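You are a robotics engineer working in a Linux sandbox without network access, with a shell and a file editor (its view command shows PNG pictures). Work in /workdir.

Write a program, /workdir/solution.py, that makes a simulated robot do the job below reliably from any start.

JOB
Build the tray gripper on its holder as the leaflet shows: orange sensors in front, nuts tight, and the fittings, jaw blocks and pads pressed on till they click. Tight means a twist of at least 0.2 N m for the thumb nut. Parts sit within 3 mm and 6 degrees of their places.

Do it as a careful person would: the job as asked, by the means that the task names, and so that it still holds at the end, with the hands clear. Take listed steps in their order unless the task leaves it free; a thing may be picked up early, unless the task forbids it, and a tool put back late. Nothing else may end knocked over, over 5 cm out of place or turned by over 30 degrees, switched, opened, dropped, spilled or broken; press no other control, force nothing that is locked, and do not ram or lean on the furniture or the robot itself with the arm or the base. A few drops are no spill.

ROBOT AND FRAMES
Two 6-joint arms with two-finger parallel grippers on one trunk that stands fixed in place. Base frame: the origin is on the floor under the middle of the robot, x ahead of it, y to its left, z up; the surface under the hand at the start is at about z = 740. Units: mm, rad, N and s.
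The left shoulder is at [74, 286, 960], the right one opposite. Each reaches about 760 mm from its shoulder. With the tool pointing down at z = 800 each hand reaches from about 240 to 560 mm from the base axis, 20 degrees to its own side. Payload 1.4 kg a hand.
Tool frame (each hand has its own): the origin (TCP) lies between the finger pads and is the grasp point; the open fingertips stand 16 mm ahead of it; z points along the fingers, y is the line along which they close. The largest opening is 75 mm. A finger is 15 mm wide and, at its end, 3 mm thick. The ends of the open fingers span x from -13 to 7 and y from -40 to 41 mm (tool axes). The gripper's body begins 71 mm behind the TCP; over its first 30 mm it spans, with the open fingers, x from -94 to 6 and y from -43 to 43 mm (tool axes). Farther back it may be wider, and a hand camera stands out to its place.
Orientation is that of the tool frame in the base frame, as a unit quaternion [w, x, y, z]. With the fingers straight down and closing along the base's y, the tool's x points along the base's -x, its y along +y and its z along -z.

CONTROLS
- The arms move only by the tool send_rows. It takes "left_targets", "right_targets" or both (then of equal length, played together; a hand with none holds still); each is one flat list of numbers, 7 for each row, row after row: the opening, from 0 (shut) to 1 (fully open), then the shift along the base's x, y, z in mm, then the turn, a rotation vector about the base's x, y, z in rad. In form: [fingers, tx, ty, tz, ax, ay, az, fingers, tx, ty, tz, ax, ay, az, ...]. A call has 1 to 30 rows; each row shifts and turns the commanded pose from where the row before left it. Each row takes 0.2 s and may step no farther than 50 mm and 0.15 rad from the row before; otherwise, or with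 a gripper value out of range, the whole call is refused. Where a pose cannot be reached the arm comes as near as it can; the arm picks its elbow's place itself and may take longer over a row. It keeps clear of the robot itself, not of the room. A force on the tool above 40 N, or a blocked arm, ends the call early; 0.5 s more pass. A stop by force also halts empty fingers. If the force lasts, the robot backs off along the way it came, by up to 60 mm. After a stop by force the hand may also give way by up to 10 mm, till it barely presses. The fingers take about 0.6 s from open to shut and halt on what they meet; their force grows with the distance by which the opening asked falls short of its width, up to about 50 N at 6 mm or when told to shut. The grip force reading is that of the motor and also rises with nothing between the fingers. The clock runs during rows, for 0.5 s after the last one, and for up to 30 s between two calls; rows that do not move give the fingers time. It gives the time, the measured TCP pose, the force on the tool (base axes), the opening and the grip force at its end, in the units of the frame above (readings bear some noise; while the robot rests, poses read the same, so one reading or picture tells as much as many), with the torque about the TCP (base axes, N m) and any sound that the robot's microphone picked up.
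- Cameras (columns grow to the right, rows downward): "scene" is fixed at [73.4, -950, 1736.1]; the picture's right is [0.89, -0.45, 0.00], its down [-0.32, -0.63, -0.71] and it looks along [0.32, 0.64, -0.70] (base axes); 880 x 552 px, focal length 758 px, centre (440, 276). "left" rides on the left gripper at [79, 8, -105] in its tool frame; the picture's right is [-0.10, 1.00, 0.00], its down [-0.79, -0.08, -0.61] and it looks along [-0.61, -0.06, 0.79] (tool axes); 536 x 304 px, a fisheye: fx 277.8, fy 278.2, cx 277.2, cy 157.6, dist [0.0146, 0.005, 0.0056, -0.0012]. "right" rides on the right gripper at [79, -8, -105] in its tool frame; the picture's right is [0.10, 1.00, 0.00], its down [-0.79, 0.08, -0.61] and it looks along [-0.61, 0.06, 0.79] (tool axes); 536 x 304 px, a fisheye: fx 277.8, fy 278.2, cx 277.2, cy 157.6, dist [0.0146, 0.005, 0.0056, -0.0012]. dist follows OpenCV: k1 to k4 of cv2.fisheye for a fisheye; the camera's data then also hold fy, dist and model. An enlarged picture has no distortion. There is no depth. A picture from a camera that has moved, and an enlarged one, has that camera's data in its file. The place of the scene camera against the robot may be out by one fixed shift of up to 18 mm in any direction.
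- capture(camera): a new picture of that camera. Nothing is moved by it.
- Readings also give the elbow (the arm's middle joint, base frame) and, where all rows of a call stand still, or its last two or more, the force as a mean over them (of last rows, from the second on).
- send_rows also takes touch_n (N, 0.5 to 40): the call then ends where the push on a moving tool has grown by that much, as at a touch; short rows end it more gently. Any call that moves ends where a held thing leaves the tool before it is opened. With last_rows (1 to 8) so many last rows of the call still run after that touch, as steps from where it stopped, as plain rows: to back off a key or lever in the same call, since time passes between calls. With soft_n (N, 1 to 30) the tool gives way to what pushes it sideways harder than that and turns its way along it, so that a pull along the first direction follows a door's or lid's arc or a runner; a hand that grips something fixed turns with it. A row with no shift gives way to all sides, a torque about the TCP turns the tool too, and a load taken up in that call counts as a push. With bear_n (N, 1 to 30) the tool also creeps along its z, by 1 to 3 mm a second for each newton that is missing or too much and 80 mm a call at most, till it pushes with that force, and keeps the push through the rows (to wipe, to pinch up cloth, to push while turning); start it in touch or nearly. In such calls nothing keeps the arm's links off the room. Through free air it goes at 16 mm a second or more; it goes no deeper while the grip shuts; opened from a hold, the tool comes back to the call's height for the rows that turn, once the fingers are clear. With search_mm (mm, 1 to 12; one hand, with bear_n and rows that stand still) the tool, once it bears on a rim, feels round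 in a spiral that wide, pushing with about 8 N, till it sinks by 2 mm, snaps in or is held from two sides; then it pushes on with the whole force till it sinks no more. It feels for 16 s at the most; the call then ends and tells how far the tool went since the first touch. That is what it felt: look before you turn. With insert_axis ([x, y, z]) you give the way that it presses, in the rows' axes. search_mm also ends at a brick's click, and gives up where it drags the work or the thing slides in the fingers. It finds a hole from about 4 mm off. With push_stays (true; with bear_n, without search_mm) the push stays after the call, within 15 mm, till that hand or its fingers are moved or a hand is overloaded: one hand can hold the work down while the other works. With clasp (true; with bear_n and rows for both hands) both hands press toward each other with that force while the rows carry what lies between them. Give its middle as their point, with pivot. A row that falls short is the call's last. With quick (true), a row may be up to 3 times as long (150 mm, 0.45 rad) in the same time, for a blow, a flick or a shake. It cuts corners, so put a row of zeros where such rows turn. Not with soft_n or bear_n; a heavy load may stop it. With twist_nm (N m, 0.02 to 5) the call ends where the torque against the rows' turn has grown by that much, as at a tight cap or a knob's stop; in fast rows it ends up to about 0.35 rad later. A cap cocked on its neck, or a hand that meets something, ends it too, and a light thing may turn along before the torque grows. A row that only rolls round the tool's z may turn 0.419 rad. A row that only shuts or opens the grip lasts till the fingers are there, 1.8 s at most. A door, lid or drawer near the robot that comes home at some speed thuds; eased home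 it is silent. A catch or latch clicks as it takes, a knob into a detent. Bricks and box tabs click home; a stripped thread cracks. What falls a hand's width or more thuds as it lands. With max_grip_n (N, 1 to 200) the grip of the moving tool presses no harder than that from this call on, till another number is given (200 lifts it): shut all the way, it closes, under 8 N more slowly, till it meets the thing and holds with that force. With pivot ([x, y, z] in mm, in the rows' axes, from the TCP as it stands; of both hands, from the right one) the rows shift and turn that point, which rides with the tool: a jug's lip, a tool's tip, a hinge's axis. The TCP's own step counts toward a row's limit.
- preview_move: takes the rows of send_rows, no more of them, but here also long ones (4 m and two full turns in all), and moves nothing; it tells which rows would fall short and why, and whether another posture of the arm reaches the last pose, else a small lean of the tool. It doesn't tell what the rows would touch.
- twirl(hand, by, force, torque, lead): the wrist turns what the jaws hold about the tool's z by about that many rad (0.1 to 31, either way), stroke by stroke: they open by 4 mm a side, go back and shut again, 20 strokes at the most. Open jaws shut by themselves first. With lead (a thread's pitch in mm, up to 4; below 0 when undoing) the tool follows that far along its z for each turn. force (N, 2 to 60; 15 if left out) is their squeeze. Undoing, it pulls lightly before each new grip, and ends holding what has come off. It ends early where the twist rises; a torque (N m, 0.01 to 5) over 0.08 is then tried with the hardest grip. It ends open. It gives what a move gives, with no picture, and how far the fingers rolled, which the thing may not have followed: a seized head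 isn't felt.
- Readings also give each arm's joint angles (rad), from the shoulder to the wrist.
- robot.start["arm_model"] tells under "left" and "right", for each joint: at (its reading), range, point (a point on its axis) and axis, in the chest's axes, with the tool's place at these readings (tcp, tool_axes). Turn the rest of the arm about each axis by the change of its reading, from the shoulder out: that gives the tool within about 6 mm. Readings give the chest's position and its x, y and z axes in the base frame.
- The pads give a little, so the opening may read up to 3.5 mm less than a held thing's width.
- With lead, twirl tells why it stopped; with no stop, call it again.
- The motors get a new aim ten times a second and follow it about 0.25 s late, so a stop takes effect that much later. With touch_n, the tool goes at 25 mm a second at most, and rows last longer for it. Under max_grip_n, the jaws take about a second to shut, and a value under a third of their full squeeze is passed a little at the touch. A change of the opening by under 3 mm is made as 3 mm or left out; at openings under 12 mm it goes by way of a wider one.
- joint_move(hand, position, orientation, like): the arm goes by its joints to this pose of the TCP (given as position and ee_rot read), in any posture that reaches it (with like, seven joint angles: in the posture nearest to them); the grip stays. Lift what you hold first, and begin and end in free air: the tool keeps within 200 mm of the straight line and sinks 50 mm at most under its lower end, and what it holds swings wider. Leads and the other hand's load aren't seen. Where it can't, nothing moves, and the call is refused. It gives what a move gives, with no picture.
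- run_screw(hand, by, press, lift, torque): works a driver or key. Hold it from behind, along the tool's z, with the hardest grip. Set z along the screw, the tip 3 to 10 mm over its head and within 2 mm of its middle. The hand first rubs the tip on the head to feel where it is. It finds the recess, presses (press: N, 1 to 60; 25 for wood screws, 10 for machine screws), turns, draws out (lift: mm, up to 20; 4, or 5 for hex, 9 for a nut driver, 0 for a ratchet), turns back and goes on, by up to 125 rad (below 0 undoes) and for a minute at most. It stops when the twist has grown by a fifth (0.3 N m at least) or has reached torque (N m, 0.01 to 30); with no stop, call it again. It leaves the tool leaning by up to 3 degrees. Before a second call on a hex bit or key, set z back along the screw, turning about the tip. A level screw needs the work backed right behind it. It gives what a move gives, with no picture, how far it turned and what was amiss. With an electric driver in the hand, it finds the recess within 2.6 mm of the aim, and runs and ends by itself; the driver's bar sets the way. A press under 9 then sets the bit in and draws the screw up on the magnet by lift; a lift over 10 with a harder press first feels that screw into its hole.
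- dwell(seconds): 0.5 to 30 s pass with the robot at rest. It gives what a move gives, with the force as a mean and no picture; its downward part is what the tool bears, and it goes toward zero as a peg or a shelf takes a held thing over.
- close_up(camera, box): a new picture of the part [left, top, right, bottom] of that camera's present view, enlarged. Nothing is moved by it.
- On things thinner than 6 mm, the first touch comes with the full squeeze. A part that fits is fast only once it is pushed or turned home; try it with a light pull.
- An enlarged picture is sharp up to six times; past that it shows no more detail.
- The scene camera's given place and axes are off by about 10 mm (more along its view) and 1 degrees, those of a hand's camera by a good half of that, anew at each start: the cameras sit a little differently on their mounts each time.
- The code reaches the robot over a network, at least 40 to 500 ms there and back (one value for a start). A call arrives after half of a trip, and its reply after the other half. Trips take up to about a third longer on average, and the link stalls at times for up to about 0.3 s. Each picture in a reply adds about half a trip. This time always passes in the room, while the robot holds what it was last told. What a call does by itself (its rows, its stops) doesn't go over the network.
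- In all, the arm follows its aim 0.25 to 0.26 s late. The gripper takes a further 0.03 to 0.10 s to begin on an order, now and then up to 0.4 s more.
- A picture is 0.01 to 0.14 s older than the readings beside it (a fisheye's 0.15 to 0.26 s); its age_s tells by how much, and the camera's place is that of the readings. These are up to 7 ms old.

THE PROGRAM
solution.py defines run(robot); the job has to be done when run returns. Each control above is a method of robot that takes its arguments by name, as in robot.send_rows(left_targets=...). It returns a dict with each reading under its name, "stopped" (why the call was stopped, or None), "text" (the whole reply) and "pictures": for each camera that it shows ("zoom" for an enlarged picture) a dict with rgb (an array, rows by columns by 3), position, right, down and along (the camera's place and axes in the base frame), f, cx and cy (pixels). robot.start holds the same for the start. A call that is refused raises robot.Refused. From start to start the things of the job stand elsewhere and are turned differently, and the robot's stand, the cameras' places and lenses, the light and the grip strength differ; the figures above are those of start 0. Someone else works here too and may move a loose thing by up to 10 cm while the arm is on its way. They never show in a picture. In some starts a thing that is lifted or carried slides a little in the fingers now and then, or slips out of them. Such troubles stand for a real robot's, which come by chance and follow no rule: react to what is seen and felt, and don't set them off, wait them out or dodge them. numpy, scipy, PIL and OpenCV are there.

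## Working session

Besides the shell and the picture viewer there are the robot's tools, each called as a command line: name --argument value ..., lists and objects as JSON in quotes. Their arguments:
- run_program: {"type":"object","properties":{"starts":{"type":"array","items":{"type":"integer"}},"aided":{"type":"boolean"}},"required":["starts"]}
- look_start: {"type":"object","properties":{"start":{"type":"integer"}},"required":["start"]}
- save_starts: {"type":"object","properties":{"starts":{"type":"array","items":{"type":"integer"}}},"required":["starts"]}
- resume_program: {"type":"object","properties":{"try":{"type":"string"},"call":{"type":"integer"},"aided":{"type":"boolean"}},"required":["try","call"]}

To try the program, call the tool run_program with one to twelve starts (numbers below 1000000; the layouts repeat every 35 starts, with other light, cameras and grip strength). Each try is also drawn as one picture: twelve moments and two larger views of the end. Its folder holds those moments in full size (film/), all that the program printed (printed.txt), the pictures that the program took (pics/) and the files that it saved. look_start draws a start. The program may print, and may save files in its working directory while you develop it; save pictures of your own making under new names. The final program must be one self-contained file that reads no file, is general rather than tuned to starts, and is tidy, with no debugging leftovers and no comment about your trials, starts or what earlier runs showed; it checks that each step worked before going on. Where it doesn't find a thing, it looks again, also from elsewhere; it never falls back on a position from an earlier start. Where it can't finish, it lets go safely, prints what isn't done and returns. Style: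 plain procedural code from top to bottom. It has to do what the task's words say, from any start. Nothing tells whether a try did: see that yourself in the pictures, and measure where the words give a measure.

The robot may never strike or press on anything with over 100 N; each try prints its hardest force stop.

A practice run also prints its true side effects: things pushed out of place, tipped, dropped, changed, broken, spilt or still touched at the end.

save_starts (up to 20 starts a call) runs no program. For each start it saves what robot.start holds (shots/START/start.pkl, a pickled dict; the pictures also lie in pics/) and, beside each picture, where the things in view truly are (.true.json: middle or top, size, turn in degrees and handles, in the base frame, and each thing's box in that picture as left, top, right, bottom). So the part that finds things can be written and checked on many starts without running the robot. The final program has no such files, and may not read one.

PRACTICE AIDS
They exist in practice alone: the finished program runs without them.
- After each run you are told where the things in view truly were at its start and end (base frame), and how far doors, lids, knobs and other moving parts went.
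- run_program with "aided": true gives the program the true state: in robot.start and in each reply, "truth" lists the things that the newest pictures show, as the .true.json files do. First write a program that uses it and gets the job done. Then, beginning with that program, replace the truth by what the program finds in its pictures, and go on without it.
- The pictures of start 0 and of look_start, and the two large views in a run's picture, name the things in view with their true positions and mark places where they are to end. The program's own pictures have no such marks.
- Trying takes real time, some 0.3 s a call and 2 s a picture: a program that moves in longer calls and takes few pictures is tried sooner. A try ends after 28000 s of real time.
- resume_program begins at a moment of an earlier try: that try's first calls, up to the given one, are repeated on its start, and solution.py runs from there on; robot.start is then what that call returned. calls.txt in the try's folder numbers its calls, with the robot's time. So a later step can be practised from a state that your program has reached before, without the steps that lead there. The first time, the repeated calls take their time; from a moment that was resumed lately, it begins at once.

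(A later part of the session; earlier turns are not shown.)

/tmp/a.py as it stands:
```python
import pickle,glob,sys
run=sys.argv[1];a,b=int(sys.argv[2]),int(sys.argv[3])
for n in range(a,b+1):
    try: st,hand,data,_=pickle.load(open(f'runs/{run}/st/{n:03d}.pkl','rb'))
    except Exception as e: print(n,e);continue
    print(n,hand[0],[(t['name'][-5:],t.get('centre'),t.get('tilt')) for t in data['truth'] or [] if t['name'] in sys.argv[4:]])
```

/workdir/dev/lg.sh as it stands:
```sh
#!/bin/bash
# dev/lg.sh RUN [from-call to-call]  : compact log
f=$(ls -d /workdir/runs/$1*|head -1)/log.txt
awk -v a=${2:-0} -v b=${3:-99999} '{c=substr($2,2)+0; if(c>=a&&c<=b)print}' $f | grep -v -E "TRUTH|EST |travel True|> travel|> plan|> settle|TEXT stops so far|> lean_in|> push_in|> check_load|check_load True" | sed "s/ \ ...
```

```bash
cd /workdir; W=170 dev/lg.sh 027_start53 345 392 | grep -v -E "fit (head|sensor|holder|adapter|nut|fitting|pin|buffer|block|rack|stand|leaf|plate|pad|dowel)" | cut -c1-170; python3 /tmp/a.py 027_start53 119 131 'jaw block' | sed 's/\.0//g' | cut -c1-200
```

```text
c345 PIC 119 l zoom f359
c345 fit jaw n40 e1.00 c1.00 s0.5 r9 [-0.2 0. -0.1] 0.2deg
c346 PIC 120 r zoom f1077
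c346 fit jaw n129 e0.86 c1.00 s1.6 r2 [-0.1 0.6 -0.5] 0.2deg
c346 < bring [0. 0. 0.] yaw180.0 tilt0.0 
c346 > find_mouth left jaw [0. 0. 0.] yaw180.0 tilt0.0
c346 > aim left jaw [0. 0. 0.] yaw180.0 tilt0.0
c347 l n3 o0 [1.7 -0.1 -21.6] {'touch_n': 8} -> t578.8 [470.6, 76.2, 851.0] F [-0.4, -0.1, -1.1] gap 23.9 58.8 
c348 PIC 121 l zoom f358
c348 fit jaw n40 e1.00 c1.00 s0.2 r10 [0. 0. 0.1] 0.1deg
c349 PIC 122 r zoom f1071
c349 fit jaw n126 e0.94 c1.00 s1.2 r2 [-0.2 0.4 -0.2] 0.2deg
c349 < aim True 
c350 l n2 o0 [0.6 0.3 -0.7] -> t580.9 [470.8, 76.4, 850.0] F [-0.7, 0.7, -1.1] gap 23.9 58.7 
c351 l n2 o0 [0.5 0.4 0.2] -> t581.9 [471.9, 75.9, 851.2] F [-0.7, 0.3, -1.8] gap 23.9 59.0 
c352 l n15 o0 [-5.9 3.4 -12.7] -> t585.5 [470.5, 75.9, 843.3] F [0.4, 0.4, -0.5] gap 23.9 58.3 
c353 l n3 o0 [4.5 -3.4 4.8] -> t586.8 [471.1, 76.2, 842.6] F [-0.2, 0.4, -1.9] gap 23.9 58.8 
c353 < lean_in 3.8 [-0.6 -0.7 3.8] yaw179.9 tilt0.9
c353 < find_mouth True 
c353 > slide_in left jaw
c354 l n5 o0 [0. -0. -15.] {'touch_n': 6} -> t588.1 [471.8, 76.5, 839.9] F [-2.1, 0.7, 3.0] gap 23.9 59.2 row 4: TOUCH 
c354 < push_in 0.61 [1. 0.7 0.6] yaw-179.7 tilt0.3
c354 < slide_in True 
c355 l n5 o0 [-15.2 8.8 -21.1] -> t589.8 [471.4, 77.5, 837.2] F [-1.1, -0.7, 9.6] gap 23.9 58.7 
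c356 l n4 o0 [14.8 -7.8 18.4] -> t591.2 [472.2, 76.9, 838.7] F [-4.6, 2.3, 5.2] gap 23.9 59.2 
c356 < lean_in -1.13 [1.8 0.8 -1.1] yaw-179.5 tilt1.1
c357 l n6 o0 [-21.7 12.8 -29.7] -> t593.0 [471.7, 77.6, 834.5] F [-3.7, -0.6, 13.6] gap 23.9 58.7 
c358 l n5 o0 [21.2 -12.1 25.5] -> t594.6 [473.7, 77.3, 836.7] F [-12.0, 0.5, 9.3] gap 23.9 59.2 
c358 < lean_in -3.25 [2.4 0.8 -3.3] yaw179.4 tilt1.6
c359 l n7 o0 [-29. 17.2 -38.2] -> t596.7 [471.5, 78.2, 831.4] F [-9.8, 0.0, 19.7] gap 23.9 59.4 
c360 l n6 o0 [26.8 -16.3 32.9] -> t598.5 [473.8, 76.7, 835.1] F [-10.4, 0.0, 9.8] gap 23.9 58.2 
c360 < lean_in -5.3 [2.5 0.8 -5.3] yaw178.7 tilt1.5
c361 l n8 o0 [-36.1 21.5 -46.3] -> t600.7 [470.3, 79.2, 827.3] F [-6.5, 0.1, 22.2] gap 23.9 58.9 
c362 l n7 o0 [32.6 -19. 38.5] -> t602.7 [473.8, 77.2, 834.0] F [-7.4, 0.4, 10.6] gap 23.9 58.7 
c362 < lean_in -7.37 [3.4 1.3 -7.4] yaw178.8 tilt3.3
c363 l n1 o34 [0. 0. 0.] -> t603.8 [472.0, 79.6, 828.6] F [0.2, 0.2, 2.7] gap 33.9 0.1 
c364 l n5 o34 [-37.9 1.9 17.8] -> t605.4 [436.4, 79.3, 842.7] F [2.2, -0.6, 0.1] gap 33.8 0.1 
c364 > find_on_seat left jaw jaw [0. 0. 0.] yaw180.0 tilt0.0
c364 > look_at_seat left jaw jaw 3 0.5
c365 PIC 123 l zoom f934
c365 fit jaw n43 e1.00 c1.00 s1.6 r22 [-0. -0.7 0.7] 0.4deg
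c366 PIC 124 r zoom f1068
c366 fit jaw n125 e0.79 c1.00 s5.1 r2 [-0.3 -0.1 1. ] 0.7deg
c366 fit jaw wide n123 e0.91 c1.00 s1.8 r23 [1.7 4. -0.2] 1.0deg
c366 < look_at_seat True [-0. 0. -1.8] yaw179.7 tilt0.5
c366 < find_on_seat True [-0. 0. -1.8] yaw-0.3 tilt0.5
c366 < install True 
c366 > make_fast jaw jaw
c366 > press_on_top jaw jaw tuple
c367 l n1 o0 [0. 0. 0.] -> t607.4 [436.1, 77.0, 843.3] F [1.6, -2.4, 0.5] gap 23.9 59.0 
c368 l n16 o0 [-3.4 -1.9 42.4] -> t611.3 [435.0, 77.4, 881.1] F [0.8, 0.5, -1.1] gap 23.8 59.2 
c369 PIC 125 l zoom f701
c369 fit jaw n132 e0.09 c0.40 s7.6 r10 [-0.8 -0.2 -4.9] 0.8deg
c370 l n2 o0 [-2.2 -0.7 -8.9] -> t612.8 [436.8, 76.3, 878.0] F [1.6, -0.6, 10.6] gap 23.8 58.9 
c371 l n2 o0 [-3.9 0. -5.9] -> t613.8 [434.6, 75.9, 876.2] F [1.1, 1.0, 15.6] gap 23.8 58.6 
c372 l n4 o0 [0. -0. -10.2] {'touch_n': 5} -> t614.9 [436.6, 75.4, 878.2] F [-0.7, 0.7, 3.5] gap 23.8 59.1 row 2: TOUCH 
c373 l n6 o0 [-4.6 3. -10.9] -> t616.8 [436.3, 76.2, 876.4] F [-0.4, -0.5, 18.3] gap 23.8 59.0 
c374 l n5 o0 [4.3 -2.2 9.1] -> t618.4 [437.0, 76.2, 878.0] F [-1.6, 0.4, 5.5] gap 23.8 59.4 
c375 l n7 o0 [-5.9 3.9 -14. ] -> t620.4 [435.1, 76.7, 874.5] F [-2.0, 0.7, 23.1] gap 23.8 59.0 
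c376 l n6 o0 [4. -3.4 10.5] -> t622.2 [436.1, 76.1, 877.3] F [0.4, -0.9, 10.6] gap 23.8 59.2 
c377 l n8 o0 [-8. 5.3 -17. ] -> t624.4 [433.1, 78.7, 869.4] F [-1.9, 0.8, 27.2] gap 23.8 59.3 
c378 l n7 o0 [5. -2.7 9.1] -> t626.4 [435.5, 77.3, 874.7] F [-2.3, 1.5, 22.1] gap 23.8 59.1 
c379 l n4 o0 [-2. -0.7 23.1] -> t627.9 [432.4, 77.4, 884.6] F [-0.8, 0.3, -2.1] gap 23.8 59.2 
c379 > find_on_seat left jaw jaw
c379 > look_at_seat left jaw jaw 3 0.5
c380 PIC 126 l zoom f694
c380 fit jaw n142 e0.04 c0.49 s3.3 r5 [-0.2 0.1 0.5] 1.3deg
c380 fit jaw wide n137 e0.12 c0.67 s14.9 r30 [4.6 -6.5 1.4] 9.5deg
c381 PIC 127 r zoom f1065
c381 fit jaw n176 e0.22 c0.29 s2.3 r3 [-0.2 -0.2 0.9] 0.6deg
c381 fit jaw wide n172 e0.27 c0.40 s16.7 r23 [-10.6 13.9 7.6] 6.9deg
c381 > go_and_see arr list list
c382 l n6 o75 [85.1 94.4 -5.4] -> t630.9 [513.1, 175.4, 882.9] F [-1.1, 0.1, -0.6] gap 75.0 0.0 
c383 l n3 o75 [4.6 -3.3 -3.7] -> t632.1 [518.0, 172.3, 878.0] F [-0.8, 1.1, -0.2] gap 75.0 0.0 
c383 < go_and_see left 
c384 PIC 128 l zoom f473
c384 fit jaw n152 e0.18 c0.02 s2.4 r3 [0.5 -0.2 -0. ] 1.6deg
c384 fit jaw wide n141 e0.30 c0.02 s9.4 r21 [6.3 0.5 7.9] 5.9deg
c384 fit jaw wide n138 e0.25 c0.02 s11.6 r22 [6.5 3.6 8.6] 4.9deg
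c384 > go_and_see arr list list
c385 l n20 o75 [-89.6 -177.6 49.4] -> t637.4 [429.2, -8.0, 925.3] F [-0.4, 0.2, 0.4] gap 75.0 0.0 
c385 < go_and_see left 
c386 PIC 129 l zoom f803
c386 fit jaw n153 e0.08 c0.02 s2.2 r4 [0.4 -0.4 -0.3] 1.1deg
c386 fit jaw wide n136 e0.19 c0.02 s13.5 r23 [1. -8.7 -13.5] 2.0deg
c386 fit jaw wide n136 e0.21 c0.02 s14.1 r23 [2.6 -11.4 -5.7] 2.8deg
c386 > go_and_see arr list list
c387 l n22 o75 [-144.2 400.7 83.4] -> t643.1 [285.2, 393.9, 1009.5] F [1.0, 0.8, -0.6] gap 75.0 0.1 
c388 r n25 o75 [22.3 431.7 -170.8] -> t648.8 [313.9, 27.5, 842.1] F [-0.6, 0.5, 0.3] gap 75.0 0.1 
c388 < go_and_see right 
c389 PIC 130 r zoom f424
c389 fit jaw n170 e0.25 c0.02 s8.2 r4 [-0.3 0.5 -0.9] 2.5deg
c389 fit jaw wide n155 e0.35 c0.03 s14.8 r24 [1.6 -7.1 -2.1] 8.5deg
c389 fit jaw wide n174 e0.29 c0.03 s10.1 r26 [0.5 -8.6 -5.5] 1.7deg
c389 < look_at_seat False [0. 0. 0.] yaw0.0 tilt0.0
c389 > forget jaw
c389 < forget None 
c389 < find_on_seat False [-434.6 -149.6 -789.6] yaw-0.1 tilt0.1
c389 < press_on_top None 
c389 < make_fast False 
c389 > go_and_see arr list
c390 r n18 o75 [36.8 -78.4 79.7] -> t653.7 [350.6, -50.3, 920.8] F [1.6, 0.8, 0.6] gap 75.0 0.0 
c390 < go_and_see right 
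c391 PIC 131 r fish
c392 PIC 132 r zoom f1224
c392 < settle None [254.2 177.5 751.9] yaw93.5 tilt90.1 mid [270.2 178.5 751.9] n84 e0.89 c1.00 sc0.32
c392 > next_leg jaw arr
c392 < next_leg tuple [270. 179. 752.] cost20.2 left w32 sl0 sk0,0 t-27s0>t63s0 [436.8 483.8 798. ] yaw16.6 tilt90.0
c392 > take jaw leg
119 l [('block', [428, 75, 872], 1)]
120 r [('block', [428, 75, 872], 1)]
121 l [('block', [429, 75, 850], 0)]
122 r [('block', [429, 75, 850], 0)]
123 l [('block', [430, 76, 839], 0)]
124 r [('block', [430, 76, 839], 0)]
125 l [('block', [425, 80, 878], 48)]
126 l [('block', [422, 81, 881], 48)]
127 r [('block', [422, 81, 881], 48)]
128 l [('block', [267, 178, 752], 90)]
129 l [('block', [267, 178, 752], 90)]
130 r [('block', [267, 178, 752], 90)]
131 r [('block', [267, 178, 752], 90)]
```

```bash
cd /workdir; cat src/60_plan.py
```

```text
# ---------------------------------------------------------------------------------- keeping clear

def finger_at(z, column):
    return np.interp(z, FINGER[::-1, 0], FINGER[::-1, column])


def hand_balls(hand):
    """Balls that fill a gripper: x, y, z, radius, and the side to which they move as it opens."""
    balls = [(x, y, -76, 15, 0) for x in (-85, -59, -32, -6) for y in (-33, -11, 11, 33)]
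    balls += [(-44, 0, -110, 33, 0), (-44, 0, -140, 33, 0), (89, 8 if hand == "left" else -8, -119, 16, 0)]
    balls += [(x, 0, -119, 10, 0) for x in (0, 22, 44, 66)] + [(-80, 0, -106, 19, 0)]
    for z in (14.8, 11.5, 7.5, 2.5, -3, -10, -18, -27, -37, -50):
        r, back = finger_at(z, 2) / 2, finger_at(z, 1)
        for x in np.linspace(back + r, 6 - r, int((6 - back - 2 * r) / (2.5 + 1.5 * r)) + 2):
            balls += [(x, side * r, z, r, side) for side in (-1, 1)]
    return np.array(balls, float)


BALLS = {hand: hand_balls(hand) for hand in HANDS}


def balls_at(hand, T, gap):
    """The centres and radii of a gripper's balls; the farther from the tips, the more room they are given."""
    balls = BALLS[hand]
    centres = balls[:, :3] + np.multiply.outer(np.multiply.outer(gap, balls[:, 4] / 2), Y)
    return apply(T, centres), balls[:, 3] + .03 * length(balls[:, :3] - 16 * Z).clip(10, 120) - .3


def arm_balls(hand, q):
    """The centres and radii of balls that fill the forearm, the wrist and the motor that stands out from it."""
    _, joints, axes = skeleton(hand, q)
    elbow, cuff, wrist = (joints[..., i, None, :] for i in (2, 3, 4))
    centres = [elbow + (cuff - elbow) * np.linspace(0, 1, 6)[:, None], wrist, wrist + 62 * axes[..., 4, None, :]]
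    return np.concatenate(centres, axis=-2), np.r_[np.full(6, 50.), 46., 44.]


def distance_to(body, points):
    """A lower bound for how far points, in a shape's frame, are from it."""
    best = np.inf
    for planes, (low, high) in zip(body["planes"], body["boxes"]):
        boxed = length(np.maximum(0, np.maximum(low - points, points - high)))
        depth = depth_outside(planes, points)
        best = np.minimum(best, np.where(boxed > 0, np.maximum(depth, boxed), depth))
    return best


def clearance(centres, radii, obstacles, enough):
    """For each set of balls, how far it keeps from the table and the obstacles, up to enough."""
    points, radii = centres.reshape(-1, 3), np.broadcast_to(radii, centres.shape[:-1]).ravel()
    room = np.minimum(points[:, 2] - radii - TABLE, enough)
    x, y, floor, reach = points[:, 0].copy(), points[:, 1].copy(), points[:, 2] - radii - enough, radii + enough
    for body, T in obstacles:
        corners = apply(T, body["corners"])
        low, high = corners.min(0), corners.max(0)
        near = np.flatnonzero((floor < high[2]) & (np.abs(y - (low[1] + high[1]) / 2) < reach + (high[1] - low[1]) / 2))
        near = near[np.abs(x[near] - (low[0] + high[0]) / 2) < reach[near] + (high[0] - low[0]) / 2]
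        if len(near):
            room[near] = np.minimum(room[near], distance_to(body, apply(inverse(T), points[near])) - radii[near])
    return room.reshape(centres.shape[:-1]).min(-1)


def robot_clearance(hand, T, gap, obstacles, enough, load=None):
    """How far an arm with its tool at the frames T keeps from the obstacles; load: points that ride on the tool."""
    sets = [balls_at(hand, T, gap), arm_balls(hand, joints_for(hand, T)[0])]
    sets += [] if load is None else [(apply(T, load), np.zeros(len(load)))]
    return clearance(np.concatenate([s[0] for s in sets], axis=-2), np.concatenate([s[1] for s in sets]), obstacles, enough)


def bias_of(arm, read=None):
    """By how much an arm's joints truly stand off their readings."""
    read = arm["read"] if read is None else read
    return joints_for(arm["name"], locate_hand(arm, read)[0])[0] - joints_for(arm["name"], read, as_read=True)[0]


def load_points(arm):
    if arm["holds"] is None:
        return None
    body = SHAPES[arm["holds"]["kind"]]
    return apply(relation(arm["holds"], arm)[0], np.vstack([body["corners"][::3], body["edges"][::4, :3]]))


def hazards():
    """Shapes and frames for the columns in which missing parts most likely are."""
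    return [(shape(box((-r - 25, -r - 25, -300), (r + 25, r + 25, .3 * r), edges=False)), shift(t["last"]))
            for t in world["things"] if not t["known"] and t["last"] is not None for r in [SHAPES[t["kind"]]["radius"]]]


def shortest_route(costs):
    """The cheapest chain of stops from stop 0 to stop 1, or None."""
    best, before = costs[0].copy(), np.zeros(len(costs), int)
    for _ in range(4):
        through = best[:, None] + costs
        before = np.where(through.min(0) < best - 1e-9, through.argmin(0), before)
        best = np.minimum(best, through.min(0))
    route = [1]
    while route[0]:
        route.insert(0, before[route[0]])
    return route if np.isfinite(best[1]) else None


def stops_near(arm, T):
    """Joint values through which a tool may leave the frame T, or come to it."""
    inward, end = unit((BASE[arm["name"]] - T[:3, 3]) * [1, 1, 0]), joints_for(arm["name"], T)[0]
    stops = [shift(up * Z + back * inward) @ T for up in (0, 40, 90, 160) for back in (0, 70, 150) if up or back]
    stops += [shift(up * Z) @ T @ shift(-45 * Z) for up in (0, 50)]
    q, margin = joints_for(arm["name"], np.array(stops), bias_of(arm))
    return [*q[margin > 0], *(np.r_[end[0], upper, 1.4, wrist, end[4] / 2, end[5]] for upper, wrist in ((0, 1.1), (.25, .5)))]


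def odd_stops(arm, T, is_clear):
    """Stops in any direction that a hemmed-in tool can reach from the frame T, the highest first."""
    end = joints_for(arm["name"], T)[0]
    q = end + world["random"].normal(size=(150, 6)) * [.2, .2, .25, .3, .3, .3]
    q = np.clip(q, LOWEST + bias_of(arm), HIGHEST + bias_of(arm))
    heights = balls_at(arm["name"], skeleton(arm["name"], q)[0], 0.)[0][..., 2].min(1)
    return [stop for stop in q[np.argsort(-heights)[:90]] if is_clear(end, stop, 3)][:8]


def find_path(arm, goal, gap):
    """Joint values that lead an arm's tool to the frame goal and keep clear, or None."""
    hand, load, other = arm["name"], load_points(arm), other_arm(arm)
    obstacles, ends = bodies(but=[arm["holds"]]) + [(hand_shape(other["gap"]), pose(other))], np.array([pose(arm), goal])
    obstacles += [hazard for hazard in hazards() if robot_clearance(hand, ends, gap, [hazard], 14).min() > 2]
    tight, low = (robot_clearance(hand, ends, gap, *args, load) - 1 for args in ((obstacles, 14), ([], 60)))

    def effort(a, b):
        tips = skeleton(hand, a)[0][..., :3, 3] - skeleton(hand, b)[0][..., :3, 3]
        return np.maximum(length(tips) / 300, np.abs(a - b).max(-1) * .9) + .15

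    def is_clear(a, b, ample):
        """The room that is asked for grows from what there is at the ends; with ample room, so does the height,
        and a load stays over the table."""
        T = skeleton(hand, np.linspace(a, b, int(effort(a, b) * 30) + 2))[0]
        away = length(T[:, None, :3, 3] - ends[:, :3, 3])
        if ample > 10 and (robot_clearance(hand, T, gap, [], 60, load) < np.minimum(55, (low + .3 * away).min(1))).any():
            return False
        if ample > 3 and load is not None and within_table(T[:, :3, 3]).min() < min(50, within_table(ends[:, :3, 3]).min() - 5):
            return False
        needed = np.minimum(ample, (tight + .002 * (ample - 3) ** 2 * away).min(1))
        return (robot_clearance(hand, T, gap, obstacles, 14, load) >= needed).all()

    q = np.array([*joints_for(hand, ends)[0], *stops_near(arm, ends[0]), *stops_near(arm, ends[1])])
    for i, ample in enumerate((13, 8, 8, 3)):
        if i == 2:
            q = np.array([*q, *odd_stops(arm, ends[0], is_clear), *odd_stops(arm, ends[1], is_clear)])
        costs, checked = effort(q[:, None], q), set()
        while route := shortest_route(costs):
            legs = [leg for leg in zip(route, route[1:]) if leg not in checked]
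            if not legs:
                return q[route]
            for a, b in legs:
                checked |= {(a, b), (b, a)}
                if not is_clear(q[a], q[b], ample):
                    costs[a, b] = costs[b, a] = np.inf
                    break
    return None


# ---------------------------------------------------------------------------------- choosing grips

BACK_OFF = 42.  # how far the open hand backs off a part along the fingers
EYE = np.array([79., 0., -105.])  # about where a camera is in the tool frame
SQUARE = np.zeros(2)  # the skew of fingers that come square to a part's faces

# Ever bolder ways to grip: how much of the safety margins is given up, and the skews in degrees.
BOLDNESS = ((0, [(0, 0)]), (1, [(0, 0)]), (.5, [(0, 15), (12, 0)]), (1, [(12, 15)]), (2, [(0, 0)]), (1, [(0, 30), (22, 0), (20, 20)]))


def grips_of(kind):
    """The ways to hold a part: tool frames and pinched spots in the part's frame, the widths and the costs."""
    if kind in world["grips"]:
        return world["grips"][kind]
    body, facts, found = SHAPES[kind], KINDS[kind], []
    for point, axis, width, halves, cost in facts["pinches"]:
        grid = np.meshgrid(*(np.linspace(-h, h, int(2 * h) + 1) for h in halves))
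        pinched = np.stack(grid, axis=-1).reshape(-1, 3) + point
        anchors = [depth * Z for depth in (2, 8, 12.5, 16.5)] + [(x, 0, 15.3 - 1 * (width <= 8)) for x in (-5, 5) if 2 in halves or width <= 8]
        for y in (axis,) if facts["sides"] > 2 else (axis, -axis):
            z = X if axis[2] else -Z
            for R in turn(np.outer(np.arange(1 if axis[2] and facts["sides"] > 2 else 40) * 9 * DEG, y)) @ np.c_[np.cross(y, z), y, z]:
                for anchor in anchors:
                    T = frame(R, point - R @ anchor)
                    u, _, w = apply(inverse(T), pinched).T
                    touching = pinched[(u < 5.6) & (u > finger_at(w, 1) + .4) & (w < 15.6) & (w > -16)]
                    hold = np.sqrt(12 * touching.var(0).sum()) if len(touching) > 2 else 0
                    if hold > 3:
                        lever = length((touching.mean(0) - body["middle"]) * (1 - np.abs(axis)))
                        found.append((T, width, cost + (14 + 4 * facts["mass"] * lever) / hold, touching.mean(0)))
    frames, widths, costs, spots = (np.array(column) for column in zip(*found))
    centres, _ = balls_at("left", frames, widths + 1.5)
    radii = BALLS["left"][:, 3] + 5 * (BALLS["left"][:, 4] == 0)
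    fine = (distance_to(body, centres) - radii).min(1) > 0
    world["grips"][kind] = {"frames": frames[fine], "widths": widths[fine], "costs": costs[fine], "spots": spots[fine]}
    return world["grips"][kind]


def opening_for(width, skew=SQUARE):
    return np.minimum(width + 10. + 70 * length(skew), 75.)


def pinch_frames(kind, T, seated=False, skew=SQUARE):
    """The tool's frames for a part at the frame T, by grip and spin.
    A skew leans the fingers sideways and turns them about the vertical, both about the pinched spot."""
    grips, spun = grips_of(kind), T @ spins_of(kind, seated)
    spots, tools = np.swapaxes(apply(spun, grips["spots"]), 0, 1), spun @ grips["frames"][:, None]
    turns = turn((skew[0] * np.cross(Z, tools[..., :3, 1]) + skew[1] * Z).reshape(-1, 3))
    return shift(spots) @ frame(turns).reshape(tools.shape) @ shift(-spots) @ tools


def spins_of(kind, seated=False):
    """The turns that leave a part the same. A loose dowel is also the same end for end."""
    sides = ROUND if seated and kind == "nut" else KINDS[kind]["sides"]
    spins = about(Z, np.arange(sides) * 2 * np.pi / sides)
    return np.concatenate([spins, half_turn(kind, X) @ spins]) if kind == "dowel" and not seated else spins


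def posture_costs(hand, tools, way_out, bias, slack=0.):
    """What it costs to work with the tool at these frames, apart from obstacles; infinite out of reach."""
    q, margin = joints_for(hand, tools, bias)
    margin, bend = margin + .04 * slack, q[..., 2]
    near = margin > 0
    for T in (tools[near] @ shift(-BACK_OFF * Z), shift(way_out) @ tools[near]):
        q, left = joints_for(hand, T, bias)
        margin[near], bend[near] = np.minimum(margin[near], left + .02 + .04 * slack), np.minimum(bend[near], q[..., 2] + .08)
    view, stretch = np.arcsin(tools[..., 2, :3] @ unit(EYE)), np.maximum(.75 - bend, 0) / .22
    costs = ((view - 46 * DEG) / (30 * DEG)) ** 2 + 2 * tools[..., 2, 1] ** 2 + stretch ** 2 + .1 / (np.maximum(margin, 0) + .03)
    return np.where(margin > .025, costs, np.inf)


def tool_costs(hand, tools, gaps, way_out, obstacles, slack=0.):
    """What it costs to take or leave a part with the tool at these frames; infinite where the arm cannot.
    A slack of 1 gives up the safety margins."""
    cost = posture_costs(hand, tools, way_out, bias_of(world[hand]), slack)
    gaps = np.broadcast_to(gaps, cost.shape)
    for before, after, needed in ((0 * Z, 0 * Z, 1.), (0 * Z, -BACK_OFF * Z, 4.), (way_out, 0 * Z, 2.), (0 * Z, -.4 * BACK_OFF * Z, 1.5)):
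        near = np.isfinite(cost)
        if near.any():
            room = robot_clearance(hand, shift(before) @ tools[near] @ shift(after), gaps[near], obstacles, 8) - needed + 1.3 * slack
            cost[near] += np.where(room > 0, .5 / (np.abs(room) + .3), np.inf)
    return cost


def station_costs(thing, T, way_out, seated=False, slack=0., skew=SQUARE, later=()):
    """The cost of taking or leaving a part at the frame T, by arm, grip and spin of the part. The camera should see it.
    Skewed fingers both have to meet the part, which they turn as they shut. later: obstacles that are yet to come."""
    tools, obstacles = pinch_frames(thing["kind"], T, seated, skew), [*bodies(but=[] if skew.any() else [thing]), *later]
    widths = np.broadcast_to(grips_of(thing["kind"])["widths"][:, None], tools.shape[:2])
    costs = np.array([tool_costs(hand, tools, opening_for(widths, skew), way_out, obstacles, slack) for hand in HANDS])
    near = np.isfinite(costs).any(0)
    if near.any():
        top = apply(T, SHAPES[thing["kind"]]["middle"] * [1, 1, 1.5])
        costs[:, near] += 5 * hidden(top + seated * way_out, apply(tools[near], EYE) + seated * way_out, bodies(but=[thing]))
    if skew.any() and near.any():
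        centres, radii = balls_at("left", inverse(T) @ tools[near] @ shift(-2 * Z), widths[near] - 1)
        met = distance_to(SHAPES[thing["kind"]], centres) < radii
        costs[:, near] += np.where(np.all([met[:, BALLS["left"][:, 4] == side].any(1) for side in (-1, 1)], axis=0), 0, np.inf)
    return costs


def way_out_of(thing):
    """The shift that frees a part from where it is."""
    if thing["on"] is None:
        return 30 * Z
    return pose(thing)[:3, 2] * (KINDS[thing["kind"]]["travel"] + 12)


def seat_of(step):
    return pose(step["on"]) @ step["seat"]


def way_to(step, beyond=12.):
    """The shift from a seat to where a part is clear of it by that much."""
    return seat_of(step)[:3, 2] * (KINDS[step["kind"]]["travel"] + beyond)


def free_spots(thing):
    """Open places on the table, spread over its near part."""
    grid = np.stack(np.meshgrid(np.arange(290, 561, 18.), np.arange(-468, 469, 18.), [TABLE + 5]), axis=-1).reshape(-1, 3)
    room = np.min([distance_to(body, apply(inverse(T), grid)) for body, T in bodies(but=[thing])], axis=0)
    room = np.minimum(np.minimum(room, within_table(grid) - 25) - SHAPES[thing["kind"]]["radius"], 70)
    cells = (grid[:, 0] > 420) * 100 + np.round(grid[:, 1] / 150)
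    best = [np.flatnonzero(cells == c)[room[cells == c].argmax()] for c in np.unique(cells)]
    return [grid[i, :2] for i in best if room[i] > 14]


def layovers(thing):
    """Frames in which a part may be set down on its way, with rough costs by arm and grip."""
    kind, grips, spots = thing["kind"], grips_of(thing["kind"]), free_spots(thing)
    frames, costs = [], []
    for rest, price in LAYOVERS[kind]:
        upright_round = KINDS[kind]["sides"] > 2 and abs(rest[2, 2]) > .9
        places = np.array([resting(kind, about(Z, yaw * DEG) @ rest, *spot) for spot in spots
                           for yaw in range(0, 1 if upright_round else 360, 20)])
        tools = spins_of(kind)[:None if KINDS[kind]["sides"] > 2 else 1] @ grips["frames"][:, None]
        gaps = np.broadcast_to(opening_for(grips["widths"])[:, None], tools.shape[:2])
        room = clearance(*balls_at("left", places[0] @ tools, gaps), [], 8) - 1
        cost = np.full((len(places), 2) + room.shape, np.inf, np.float32)
        for i, hand in enumerate(HANDS):
            postures = posture_costs(hand, places[:, None] @ tools[room > 0], 30 * Z, bias_of(world[hand]))
            cost[:, i][:, room > 0] = postures + .5 / (room[room > 0] + .3) + price / 2
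        frames.append(places)
        costs.append(cost.min(-1))
    return np.concatenate(frames), np.concatenate(costs), np.repeat([p for _, p in LAYOVERS[kind]], [len(f) for f in frames])


def plan(thing, seat, at_seat, shunned, slack, skew, later=()):
    """The next leg of a part's way to its seat: cost, arm, grip, where it goes and whether that is the seat.
    With obstacles that are yet to come, it goes to a place on the table where they do not hinder."""
    kind, grips, leg = thing["kind"], grips_of(thing["kind"]), 5.
    start = station_costs(thing, pose(thing), way_out_of(thing), False, slack, skew)
    taking = start.min(-1) + grips["costs"] + shunned
    if not np.isfinite(taking.min() + at_seat.min()):
        return None
    onward, stop = at_seat.min(-1), np.full(taking.shape, -1)
    exact = {}
    if later or (taking + onward).min() > taking.min() + onward.min() + leg + 2:
        frames, rough, prices = layovers(thing)
        middles = apply(frames, SHAPES[kind]["middle"])
        for tries in range(31):
            rough[~np.isin(np.arange(len(frames)), list(exact))] += np.inf if tries == 30 else 0
            onward, stop, routes = at_seat.min(-1), np.full(taking.shape, -1), []
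            for must_stop in (False, False, bool(later)):
                leaving = (rough + (onward + grips["costs"])).reshape(len(frames), -1)
                onward = np.where(must_stop, np.inf, onward)
                routes.append((stop, leaving.argmin(1)))
                through = rough + (leaving.min(1) + leg)[:, None, None]
                stop = np.where(through.min(0) < onward, through.argmin(0), stop)
                onward = np.minimum(onward, through.min(0))
            unsure, i = [], stop.flat[(taking + onward).argmin()]
            for earlier, choices in routes[::-1]:
                if i >= 0:
                    unsure += [i] * (i not in exact)
                    i = earlier.flat[choices[i]]
            for i in unsure:
                rough[(length(middles - middles[i]) < 40) & ~np.isin(np.arange(len(frames)), list(exact))] += .15
                exact[i] = station_costs(thing, frames[i], 30 * Z, later=later)
                rough[i] = exact[i].min(-1) + prices[i] / 2
            if not unsure:
                break
    h, g = np.unravel_index((taking + onward).argmin(), taking.shape)
    if not np.isfinite(taking[h, g] + onward[h, g]):
        return None
    i, tool = stop[h, g], pinch_frames(kind, pose(thing), False, skew)[g, start[h, g].argmin()]
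    spin = inverse(pose(thing)) @ tool @ inverse(grips["frames"][g])
    target = seat @ spins_of(kind, True)[at_seat[h, g].argmin()] if i < 0 else frames[i] @ spins_of(kind)[exact[i][h, g].argmin()]
    return {"cost": taking[h, g] + onward[h, g], "arm": world[HANDS[h]], "spin": spin, "grip": grips["frames"][g],
            "width": grips["widths"][g], "slack": slack, "skew": skew, "target": target, "final": i < 0}


def candidates(kind):
    """The parts that may be taken for a step; one that has strayed comes first."""
    parts = [t for t in things(kind) if not t["done"]]
    return [t for t in parts if t["last"] is not None][:1] or parts


def next_leg(step, shunned):
    """The part that is best taken for a step and its next leg, by bolder grips where there is no safe one. None if there is none."""
    parts = candidates(step["kind"])
    for slack, sizes in BOLDNESS if parts else ():
        at_seat = station_costs(parts[0], seat_of(step), way_to(step), True, min(slack, 1))
        skews = np.unique([(a * lean, b * yaw) for lean, yaw in sizes for a in (-1, 1) for b in (-1, 1)], axis=0) * DEG
        legs = [(t, leg) for t in parts for skew in skews if t["on"] is None or not skew.any()
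                if (leg := plan(t, seat_of(step), at_seat, shunned, slack, skew))]
        if legs:
            return min(legs, key=lambda pair: pair[1]["cost"])
    return None


def way_aside(thing):
    """A leg to an open place for a loose part that the growing assembly would hem in. None for any other."""
    places = [(step, pose(things("holder")[0]) @ step["place"]) for step in world["steps"] if step["part"] is None]
    own = max((i for i, (step, _) in enumerate(places) if step["kind"] == thing["kind"]), default=0)
    later, seat = [(SHAPES[step["kind"]], T) for step, T in places[:own]], places[own][1]
    for slack in (0, 1) if later else ():
        now, then = ((station_costs(thing, pose(thing), 30 * Z, False, slack, SQUARE, more).min(-1)
                      + grips_of(thing["kind"])["costs"]).min() for more in ([], later))
        if then > now + 7:
            at_seat = station_costs(thing, seat, seat[:3, 2] * 25, True, 1, SQUARE, later)
            return plan(thing, seat, at_seat, 0, slack, SQUARE, later)
        if np.isfinite(then):
            break
    return None


def fingertip_frames(point):
    """Tool frames, in many attitudes, whose lowest fingertip corner is at a point."""
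    R = np.array([about(Z, yaw * DEG) @ about(Y, (180 - tilt) * DEG) @ about(X, side * DEG)
                  for yaw in range(0, 360, 15) for tilt in range(-54, 73, 9) for side in (-25, 0, 25)])
    return shift(point) @ R @ shift(-16 * Z + np.outer(5 * np.sign(R[:, 2, 0].round(3)), X))


def pushes(thing):
    """Ways to push a part across the table without sliding along it: the point on its outline,
    the direction, and the part's frames after each 5 mm."""
    body, corners = SHAPES[thing["kind"]], corners_of(thing)
    outline = np.insert(ConvexHull(corners[:, :2]).equations, 2, 0, axis=1)
    for way in about(Z, np.arange(16) * np.pi / 8)[:, :3, 0]:
        across = (corners - middle(thing)) @ np.cross(Z, way)
        for aside in (0, .75 * across.min(), .75 * across.max())[:1 + 2 * (body["radius"] > 30)]:
            origin, facing = middle(thing) + aside * np.cross(Z, way), outline[outline[:, :3] @ way < -1e-3]
            entries = -(facing[:, :3] @ origin + facing[:, 3]) / (facing[:, :3] @ way)
            point, inward, frames = origin + entries.max() * way, -facing[entries.argmax(), :3], [pose(thing)]
            for far in range(0, 90, 5):
                lever = (point + far * way - apply(frames[-1], body["middle"])) * [1, 1, 0]
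                rate = np.cross(lever, way)[2] / (.3 * body["radius"] ** 2 + lever @ lever)
                if unit(way - rate * np.cross(Z, lever)) @ inward < .8 and (aside or body["radius"] > 30):
                    break
                frames.append(shift(point + (far + 5) * way) @ about(Z, 5 * rate) @ shift(-point - far * way) @ frames[-1])
                inward = turn(5 * rate * Z) @ inward
            yield point, way, frames


def plan_nudge(thing, slack):
    """How the shut fingertips best push a part to where it is easier to grip:
    arm, tool frame, shift, and where the part's middle will be. None if they cannot."""
    kind, heights, options = thing["kind"], corners_of(thing)[:, 2], []
    obstacles, firm, body = bodies(but=[thing]), bodies(but=loose_things()), SHAPES[thing["kind"]]
    for point, way, frames in pushes(thing):
        tools = fingertip_frames(np.r_[point[:2] - 9 * way[:2], heights.min() + max(2, .3 * np.ptp(heights))])
        costs = np.array([tool_costs(hand, tools, 0., 15 * Z, bodies(), slack) for hand in HANDS])
        for far in (far for far in (15, 30, 45, 65, 90) if far < 5 * len(frames)):
            there, ends = frames[far // 5], shift((far + 7) * way) @ tools
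            ahead = obstacles + [(body, shift(7 * way) @ there)]
            costs = np.maximum(costs, [tool_costs(hand, ends, 0., 15 * Z, ahead, slack) for hand in HANDS])
            if not np.isfinite(costs.min()) or room_for(kind, there, firm) < min(room_for(kind, frames[0], firm), 0) - 2:
                break
            place = apply(there, body["middle"])
            grip = (station_costs(thing, there, 30 * Z, slack=1).min(-1) + grips_of(kind)["costs"]).min()
            reach = min(length((place - BASE[hand])[:2]) for hand in HANDS)
            hand, i = np.unravel_index(costs.argmin(), costs.shape)
            if within_table(place) > 60:
                options.append((min(grip, 30) + reach / 30 + costs.min() / 3 + 3 * world["random"].random(),
                                world[HANDS[hand]], tools[i], (far + 7) * way, place))
    return min(options, key=lambda option: option[0])[1:] if options else None
```

```bash
cd /workdir; W=190 dev/lg.sh 027_start54 222 277 | grep -v -E "fit (head|sensor|holder|adapter|fitting|pin|buffer|block|rack|stand|leaf|plate|pad|dowel|jaw)|PIC|> look" | cut -c1-190
```

```text
c222 fit nut n111 e0.89 c0.84 s3.3 r1 [0.4 -0.3 0.1] 1.0deg
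c222 < look_at_seat True [0.3 0.1 6.2] yaw-35.8 tilt0.3
c222 < find_on_seat True [0.3 0.1 6.2] yaw-35.8 tilt0.3
c222 < install True 
c222 > make_fast nut nut
c222 > tighten nut nut
c223 l n13 o39 [1.2 -22.2 0. ] -> t335.9 [519.6, 99.0, 885.3] F [-0.1, 0.0, -0.6] gap 39.2 0.1 
c224 fit nut n104 e0.94 c1.00 s0.3 r15 [-0.3 -0.3 0.5] 0.3deg
c224 < look_at_seat True [0.3 0.1 6.4] yaw-36.0 tilt0.4
c225 l n4 o39 [13.1 10.2 -38.3] -> t337.7 [532.6, 108.2, 848.7] F [-1.2, 0.0, -0.6] gap 39.2 0.2 
c226 l n2 o39 [0.7 2.5 -1.9] -> t338.8 [533.3, 111.1, 847.0] F [-0.4, 0.4, -0.1] gap 39.2 0.1 
c227 l n16 o0 [-0. -0.4 -0.5] {'quick': True} -> t342.8 [532.3, 112.0, 846.6] F [1.8, 0.0, 1.4] gap 38.6 0.0 
c228 l n16 o0 [0.8 -1.9 -0.4] {'quick': True} -> t347.1 [533.8, 110.3, 847.9] F [0.7, 0.1, -0.3] gap 38.5 0.0 
c229 l n16 o0 [-0.7 -0.1 -2.1] {'quick': True} -> t351.1 [532.6, 109.6, 844.1] F [1.4, -0.2, 0.3] gap 39.1 0.1 
c230 l n16 o0 [0.5 0.6 1.3] {'quick': True} -> t355.4 [533.3, 109.8, 844.4] F [2.7, -0.3, -0.5] gap 39.3 0.0 
c231 l n16 o0 [-0.2 0.4 0.6] {'quick': True} -> t359.6 [533.0, 110.1, 848.0] F [0.3, -0.3, 0.0] gap 39.3 0.0 
c232 fit nut n102 e0.90 c1.00 s9.7 r23 [-0.7 1.3 -4.7] 15.0deg
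c232 < look_at_seat True [0.4 0.1 4.8] yaw-20.7 tilt0.2
c233 l n2 o39 [-7.5 2. -9.4] -> t361.1 [526.4, 111.6, 837.3] F [-1.3, 1.0, -0.1] gap 39.2 0.1 
c234 l n2 o39 [-0.3 0.6 1.1] -> t362.1 [526.8, 112.1, 837.8] F [0.0, -0.8, 2.3] gap 39.2 0.1 
c235 l n16 o0 [-0.6 0.4 0.7] {'quick': True} -> t366.4 [525.2, 113.3, 838.8] F [1.4, -0.4, 0.6] gap 38.5 0.0 
c236 l n16 o0 [1.3 -0.7 -0.4] {'quick': True} -> t370.6 [526.0, 111.7, 838.1] F [1.4, -0.9, 0.7] gap 39.1 0.0 
c237 l n16 o0 [0.6 0.8 -0. ] {'quick': True} -> t374.9 [526.8, 113.4, 838.7] F [0.7, -1.6, -0.5] gap 39.3 0.0 
c238 l n16 o0 [-0.1 -0.9 -0.9] {'quick': True} -> t379.1 [527.1, 111.5, 836.8] F [0.9, 0.2, -0.4] gap 39.4 0.1 
c239 l n16 o0 [-0.3 1. 0.7] {'quick': True} -> t383.4 [526.8, 112.7, 839.3] F [2.2, -1.4, 0.3] gap 39.4 0.1 
c240 fit nut n103 e0.95 c1.00 s5.2 r18 [0.8 -0. -0.5] 0.8deg
c240 < look_at_seat True [0.5 -0.3 3.8] yaw-21.2 tilt0.2
c241 l n16 o0 [0.1 0.4 -0.7] {'quick': True} -> t388.1 [527.6, 113.6, 837.6] F [1.1, 0.2, 0.1] gap 39.2 0.0 
c242 l n16 o0 [0.3 0. 1.1] {'quick': True} -> t391.7 [534.3, 113.9, 845.8] F [-2.2, 1.6, -0.4] gap 39.4 0.0 row 13: the force on the tool passed its limit at 40 N (the readings are from afte
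c243 l n1 o39 [0. 0. 0.] -> t392.5 [536.2, 113.2, 847.5] F [-2.3, 0.5, -0.7] gap 39.4 0.0 
c244 fit nut n102 e0.91 c1.00 s3.4 r18 [-0.5 0.1 -1.3] 1.0deg
c244 < look_at_seat True [0.4 -0.3 2.3] yaw-22.1 tilt0.1
c245 l n20 o39 [-3.9 -3.9 -5.4] -> t397.5 [530.2, 110.2, 840.5] F [0.0, -0.3, 0.7] gap 39.4 0.1 
c246 l n2 o39 [2.2 0.5 1.9] -> t398.5 [533.0, 110.0, 842.4] F [-1.3, 1.5, -0.8] gap 39.4 0.1 
c247 l n16 o0 [-0.6 0.7 -0.4] {'quick': True} -> t402.8 [531.1, 112.1, 843.2] F [0.9, 0.1, 1.2] gap 39.0 0.0 
c248 l n16 o0 [1.3 -1.4 -1.6] {'quick': True} -> t407.0 [533.4, 111.3, 840.0] F [1.9, -0.6, 0.5] gap 38.8 0.1 
c249 l n16 o0 [-1. -0.6 1.2] {'quick': True} -> t411.5 [532.6, 110.3, 841.1] F [-2.7, 1.8, 0.0] gap 38.9 0.1 
c250 l n16 o0 [-0.2 0.4 -0.2] {'quick': True} -> t415.7 [531.2, 110.3, 841.5] F [2.1, -1.5, 0.3] gap 38.7 0.0 
c251 l n16 o0 [1.2 0.4 -1. ] {'quick': True} -> t420.0 [533.0, 111.3, 840.0] F [2.7, -0.3, -0.1] gap 38.8 0.0 
c252 fit nut n102 e0.88 c1.00 s4.1 r19 [-0.1 0.4 -1.4] 0.6deg
c252 < look_at_seat True [0.3 -0.2 1.1] yaw-22.7 tilt0.0
c253 l n2 o39 [-7.2 1.2 -5.1] -> t421.4 [529.5, 110.4, 837.0] F [0.2, -0.1, 2.6] gap 38.8 0.0 
c254 l n2 o39 [-2.9 1.9 -2. ] -> t422.4 [529.8, 112.2, 836.5] F [-0.1, -0.9, 4.2] gap 38.8 0.0 
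c255 l n16 o0 [-2.7 1. -1.7] {'quick': True} -> t426.7 [496.0, 124.2, 838.4] F [-3.7, -0.2, 12.2] gap 38.0 0.2 
c256 fit nut n31 e0.94 c1.00 s4.9 r14 [-0.4 0.3 -0.4] 12.7deg
c256 < look_at_seat True [0.1 -0. 0.7] yaw-35.4 tilt0.1
c257 l n4 o39 [34.9 -11.5 -1.9] -> t428.5 [501.1, 121.6, 838.6] F [-15.0, 2.3, 19.9] gap 37.3 0.1 
c258 l n4 o39 [33.1 -8.9 0.1] -> t430.0 [491.1, 125.4, 841.0] F [-0.3, -0.4, -0.5] gap 38.5 0.0 row 4: the force on the tool passed its limit at 41 N (the readings are from after the stop) [
c259 l n5 o39 [-6.8 -14.6 38.7] -> t431.7 [495.2, 106.0, 873.2] F [2.0, -1.5, 0.7] gap 38.5 0.1 
c259 < tighten False 
c259 > tighten nut nut
c260 l n4 o39 [25.1 -7.5 3.8] -> t433.2 [521.8, 98.5, 879.6] F [-2.0, 0.8, -0.1] gap 38.5 0.0 
c261 fit nut n104 e0.95 c1.00 s1.0 r15 [-0.4 -0.1 0.5] 0.7deg
c261 < look_at_seat True [0. 0. 0.9] yaw-34.8 tilt0.1
c262 l n5 o39 [11.4 12.6 -38.7] -> t435.2 [532.7, 112.7, 841.6] F [-0.5, -0.4, 0.7] gap 38.5 0.1 
c263 l n2 o39 [0.5 -0.8 -0.6] -> t436.2 [533.2, 111.8, 840.0] F [-0.4, 0.6, -0.4] gap 38.5 0.1 
c263 > twist_home left nut arr 0.86
c264 l n1 o0 [0. 0. 0.] -> t437.2 [533.4, 111.6, 840.1] F [-0.7, 0.0, 1.2] gap 23.3 56.1 
c265 l n19 o0 [-1.4 7.8 -0.4] {'twist_nm': 0.3} -> t441.7 [532.7, 117.2, 839.9] F [5.6, -2.3, 2.6] gap 23.2 55.5 
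c266 l n1 o39 [0. 0. 0.] -> t442.7 [532.6, 118.3, 838.8] F [1.2, -0.1, -0.2] gap 39.2 0.0 
c267 l n11 o39 [0.1 -7. 2. ] {'quick': True} -> t445.6 [532.8, 111.1, 843.9] F [-0.2, -0.2, -0.5] gap 39.2 0.2 
c268 l n1 o0 [0. 0. 0.] -> t446.6 [533.0, 111.6, 842.3] F [0.4, -1.2, 1.9] gap 23.2 56.1 
c269 l n19 o0 [-1.5 7.3 -3.1] {'twist_nm': 0.3} -> t447.9 [532.1, 111.9, 841.1] F [-0.2, -0.1, -2.8] gap 23.1 55.7 row 3: the torque grew by the amount asked [reset] 
c270 l n1 o39 [0. 0. 0.] -> t448.9 [533.0, 112.0, 841.2] F [1.0, -0.6, -0.2] gap 39.1 0.1 
c271 l n3 o39 [-0.2 -0.5 -0.5] {'quick': True} -> t450.2 [534.3, 111.0, 843.5] F [0.5, 0.4, -0.5] gap 39.1 0.1 
c272 l n1 o0 [0. 0. 0.] -> t451.2 [533.9, 111.8, 842.9] F [0.5, 0.0, 0.0] gap 24.3 55.8 
c273 l n19 o0 [-2.5 7. -3.7] {'twist_nm': 0.4} -> t452.6 [534.7, 113.4, 841.2] F [-2.3, 2.5, -8.0] gap 22.9 55.9 row 4: the torque grew by the amount asked [reset] 
c274 l n1 o39 [0. 0. 0.] -> t453.6 [538.2, 111.3, 845.2] F [0.0, 0.8, -0.3] gap 38.9 0.2 
c275 l n3 o39 [-5.3 0.2 -4.4] {'quick': True} -> t454.8 [533.0, 112.4, 842.0] F [0.3, 0.4, 0.2] gap 38.9 0.0 
c275 < twist_home True 
c276 fit nut n106 e0.90 c1.00 s0.6 r18 [-0. 0.2 -0.6] 2.8deg
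c276 < look_at_seat True [0. 0.1 0.3] yaw-37.7 tilt0.1
c277 l n5 o39 [-13.1 -12.5 37.7] -> t456.8 [519.9, 99.5, 875.9] F [0.3, 0.0, -0.7] gap 38.9 0.0 
c277 < tighten True 
c277 < make_fast True 
c277 < fit_part True 
c277 SNAP call 277
c277 > fit_part nut
c277 > next_leg nut arr
c277 < next_leg tuple [451. 175. 748.] cost2.7 left w25.1 sl0 sk0,0 t18s0>t18s0 final
c277 > take nut leg
```

```bash
cd /workdir; python3 dev/sm.py 027_start43/ | sed 's/ sk0,0//g; s/GO_AND_SEE/G/g; s/ !check_load(c[0-9]*)//g' | cut -c1-420 | head -9;  W=190 dev/lg.sh 027_start43 38 50 | cut -c1-190
```

```text
== 027_start43
survey 97.1 p 28 
dowel c38 p28: [r t9s0>t9s0] STOP(c43 row 5: the force on the tool passed its limit at 40 N (the r) !take(c44) [l t18s0>t18s0] L5.14 p2.7 L-0.0 p1.02 @[0. -0. 0.5] y0.0 t0.2  78s
dowel c73 p38: [r t9s0>t9s0] L7.84 p0.14 @[0. 0.2 0.1] y-0.0 t0.9  54s
adapter c98 p47: [l t18s0>t18s0] L53.4 L46.7 p39.3 L38.5 p39.6 FEEL p0.62 @[0.1 0.3 -0.1] y0.3 t0.2  86s
head c132 p58: [l t9s0>t9s0 LAY] [l t27s0>t27s0] L45.1 L40.3 p0.21 @[0.2 -0.2 0.1] y-0.5 t0.0  140s
nut c184 p75: [r t9s0>t9s0] L8.95 p6.68 @[-0.2 0.1 6.3] y98.2 t0.3  193s
nut c240 p89: [l t0s0>t0s0] L13.5 L13.5 L13.6 L13.6 L13.5 p13.8 L13.6 p14.3 FEEL p13.8 L13.4 p13.9 !slide_in(c304) L5.9 p5.78 @[-0.1 0.1 6.2] y69.0 t0.3  450s
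fitting c354 p121: [r t9s0>t9s0] L7.24 p0.64 L0.02 L-0.5 <snap> L-2.1 @[-0. -0. -0.] y-0.0 t0.1  87s
c38 PIC 28 l zoom f1562
c38 < settle None [598.8 342.4 752. ] yaw-0.1 tilt89.9 mid [598.8 326.4 752. ] n147 e0.83 c0.95 sc0.27
c38 < survey None 
c38 SNAP call 35
c38 > fit_part dowel
c38 > next_leg dowel arr
c38 < next_leg tuple [360. -229. 755.] cost2.5 right w8.0 sl0 sk0,0 t9s0>t9s0 final
c38 > take dowel leg
c39 l n10 o75 [-108.8 -23.5 43.5] -> t46.2 [293.2, 395.1, 1012.4] F [0.9, 0.3, 0.2] gap 75.0 0.1 
c40 r n1 o18 [0. 0. 0.] -> t47.4 [295.1, -402.1, 1013.9] F [-0.2, 0.7, -1.0] gap 18.2 0.1 
c41 r n14 o18 [67.1 171.9 -201.9] -> t50.8 [359.0, -228.5, 813.0] F [0.3, 0.2, 0.7] gap 18.2 0.1 
c42 PIC 29 r zoom f981
c42 fit buffer n43 e0.88 c1.00 s1.5 r9 [-0.3 0.8 0.7] 0.1deg
c42 fit dowel n54 e0.93 c1.00 s7.0 r4 [-0.6 0.8 0.6] 0.1deg
c43 r n5 o18 [2.1 6.3 -39.3] -> t52.8 [362.5, -223.7, 775.7] F [-0.1, -0.7, -0.1] gap 18.2 0.4 row 5: the force on the tool passed its limit at 40 N (the readings are from after the stop) [r
c44 r n6 o18 [0.5 -7. 41.4] -> t54.7 [363.1, -231.9, 815.7] F [0.0, 0.7, 0.1] gap 18.2 0.1 
c44 < take False 
c44 > next_leg dowel arr
c44 < next_leg tuple [475. 63. 755.] cost2.8 left w8.0 sl0 sk0,0 t18s0>t18s0 final
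c44 > take dowel leg
c45 r n14 o18 [-68.7 -170.6 195.4] -> t58.5 [294.5, -402.3, 1012.6] F [0.4, 0.2, 0.0] gap 18.2 0.0 
c46 l n1 o18 [0. 0. 0.] -> t59.7 [293.3, 394.7, 1012.3] F [0.1, 0.2, 0.9] gap 18.5 0.1 
c47 l n14 o18 [168. -321.7 -205. ] -> t63.2 [461.6, 73.7, 807.9] F [-2.5, 0.5, 0.9] gap 18.5 0.1 
c48 PIC 30 l zoom f988
c48 fit dowel n63 e0.89 c1.00 s6.9 r15 [3.2 1.9 2.4] 0.4deg
c49 l n5 o18 [13.5 -5.7 -36.3] -> t65.1 [473.4, 67.2, 771.3] F [1.0, -0.6, 0.0] gap 18.5 0.1 
c50 PIC 31 l zoom f999
c50 fit dowel n63 e0.90 c1.00 s10.9 r5 [-1.4 -1. 0.5] 0.4deg
[443.89 -39.73 835.55]] left
[443.89 -39.73 835.55]] right False
[443.75 -39.8 835.55]] left
[443.75 -39.8 835.55]] right False
[443.75 -40. 835.55]] left
[443.75 -40. 835.55]] right False
[443.49 -40.25 835.54]] left
[443.49 -40.25 835.54]] right False
[443.48 -40.32 835.54]] left
[443.48 -40.32 835.54]] right False
[443.52 -40.34 835.54]] left
[443.52 -40.34 835.54]] right False
[443.51 -40.34 835.54]] left
[443.51 -40.34 835.54]] right False
[443.5 -82.45 835.55]] right
[443.5 -82.45 835.55]] left True
[443.56 -82.37 835.56]] right
[443.56 -82.37 835.56]] left True
[442.41 -114.93 831.29]] left
[442.41 -114.93 831.29]] right False
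[442.56 -114.79 831.29]] left
[442.56 -114.79 831.29]] right False
[442.09 -114.02 854.36]] right
[442.09 -114.02 854.36]] left False
[442.14 -113.99 854.37]] right
[442.14 -113.99 854.37]] left False
[442.51 -137.99 856.4 ]] right
[442.51 -137.99 856.4 ]] left True
[442.51 -137.99 856.4 ]] right
[442.51 -137.99 856.4 ]] left True
[442.51 -137.99 856.4 ]] right
[442.51 -137.99 856.4 ]] left True
```

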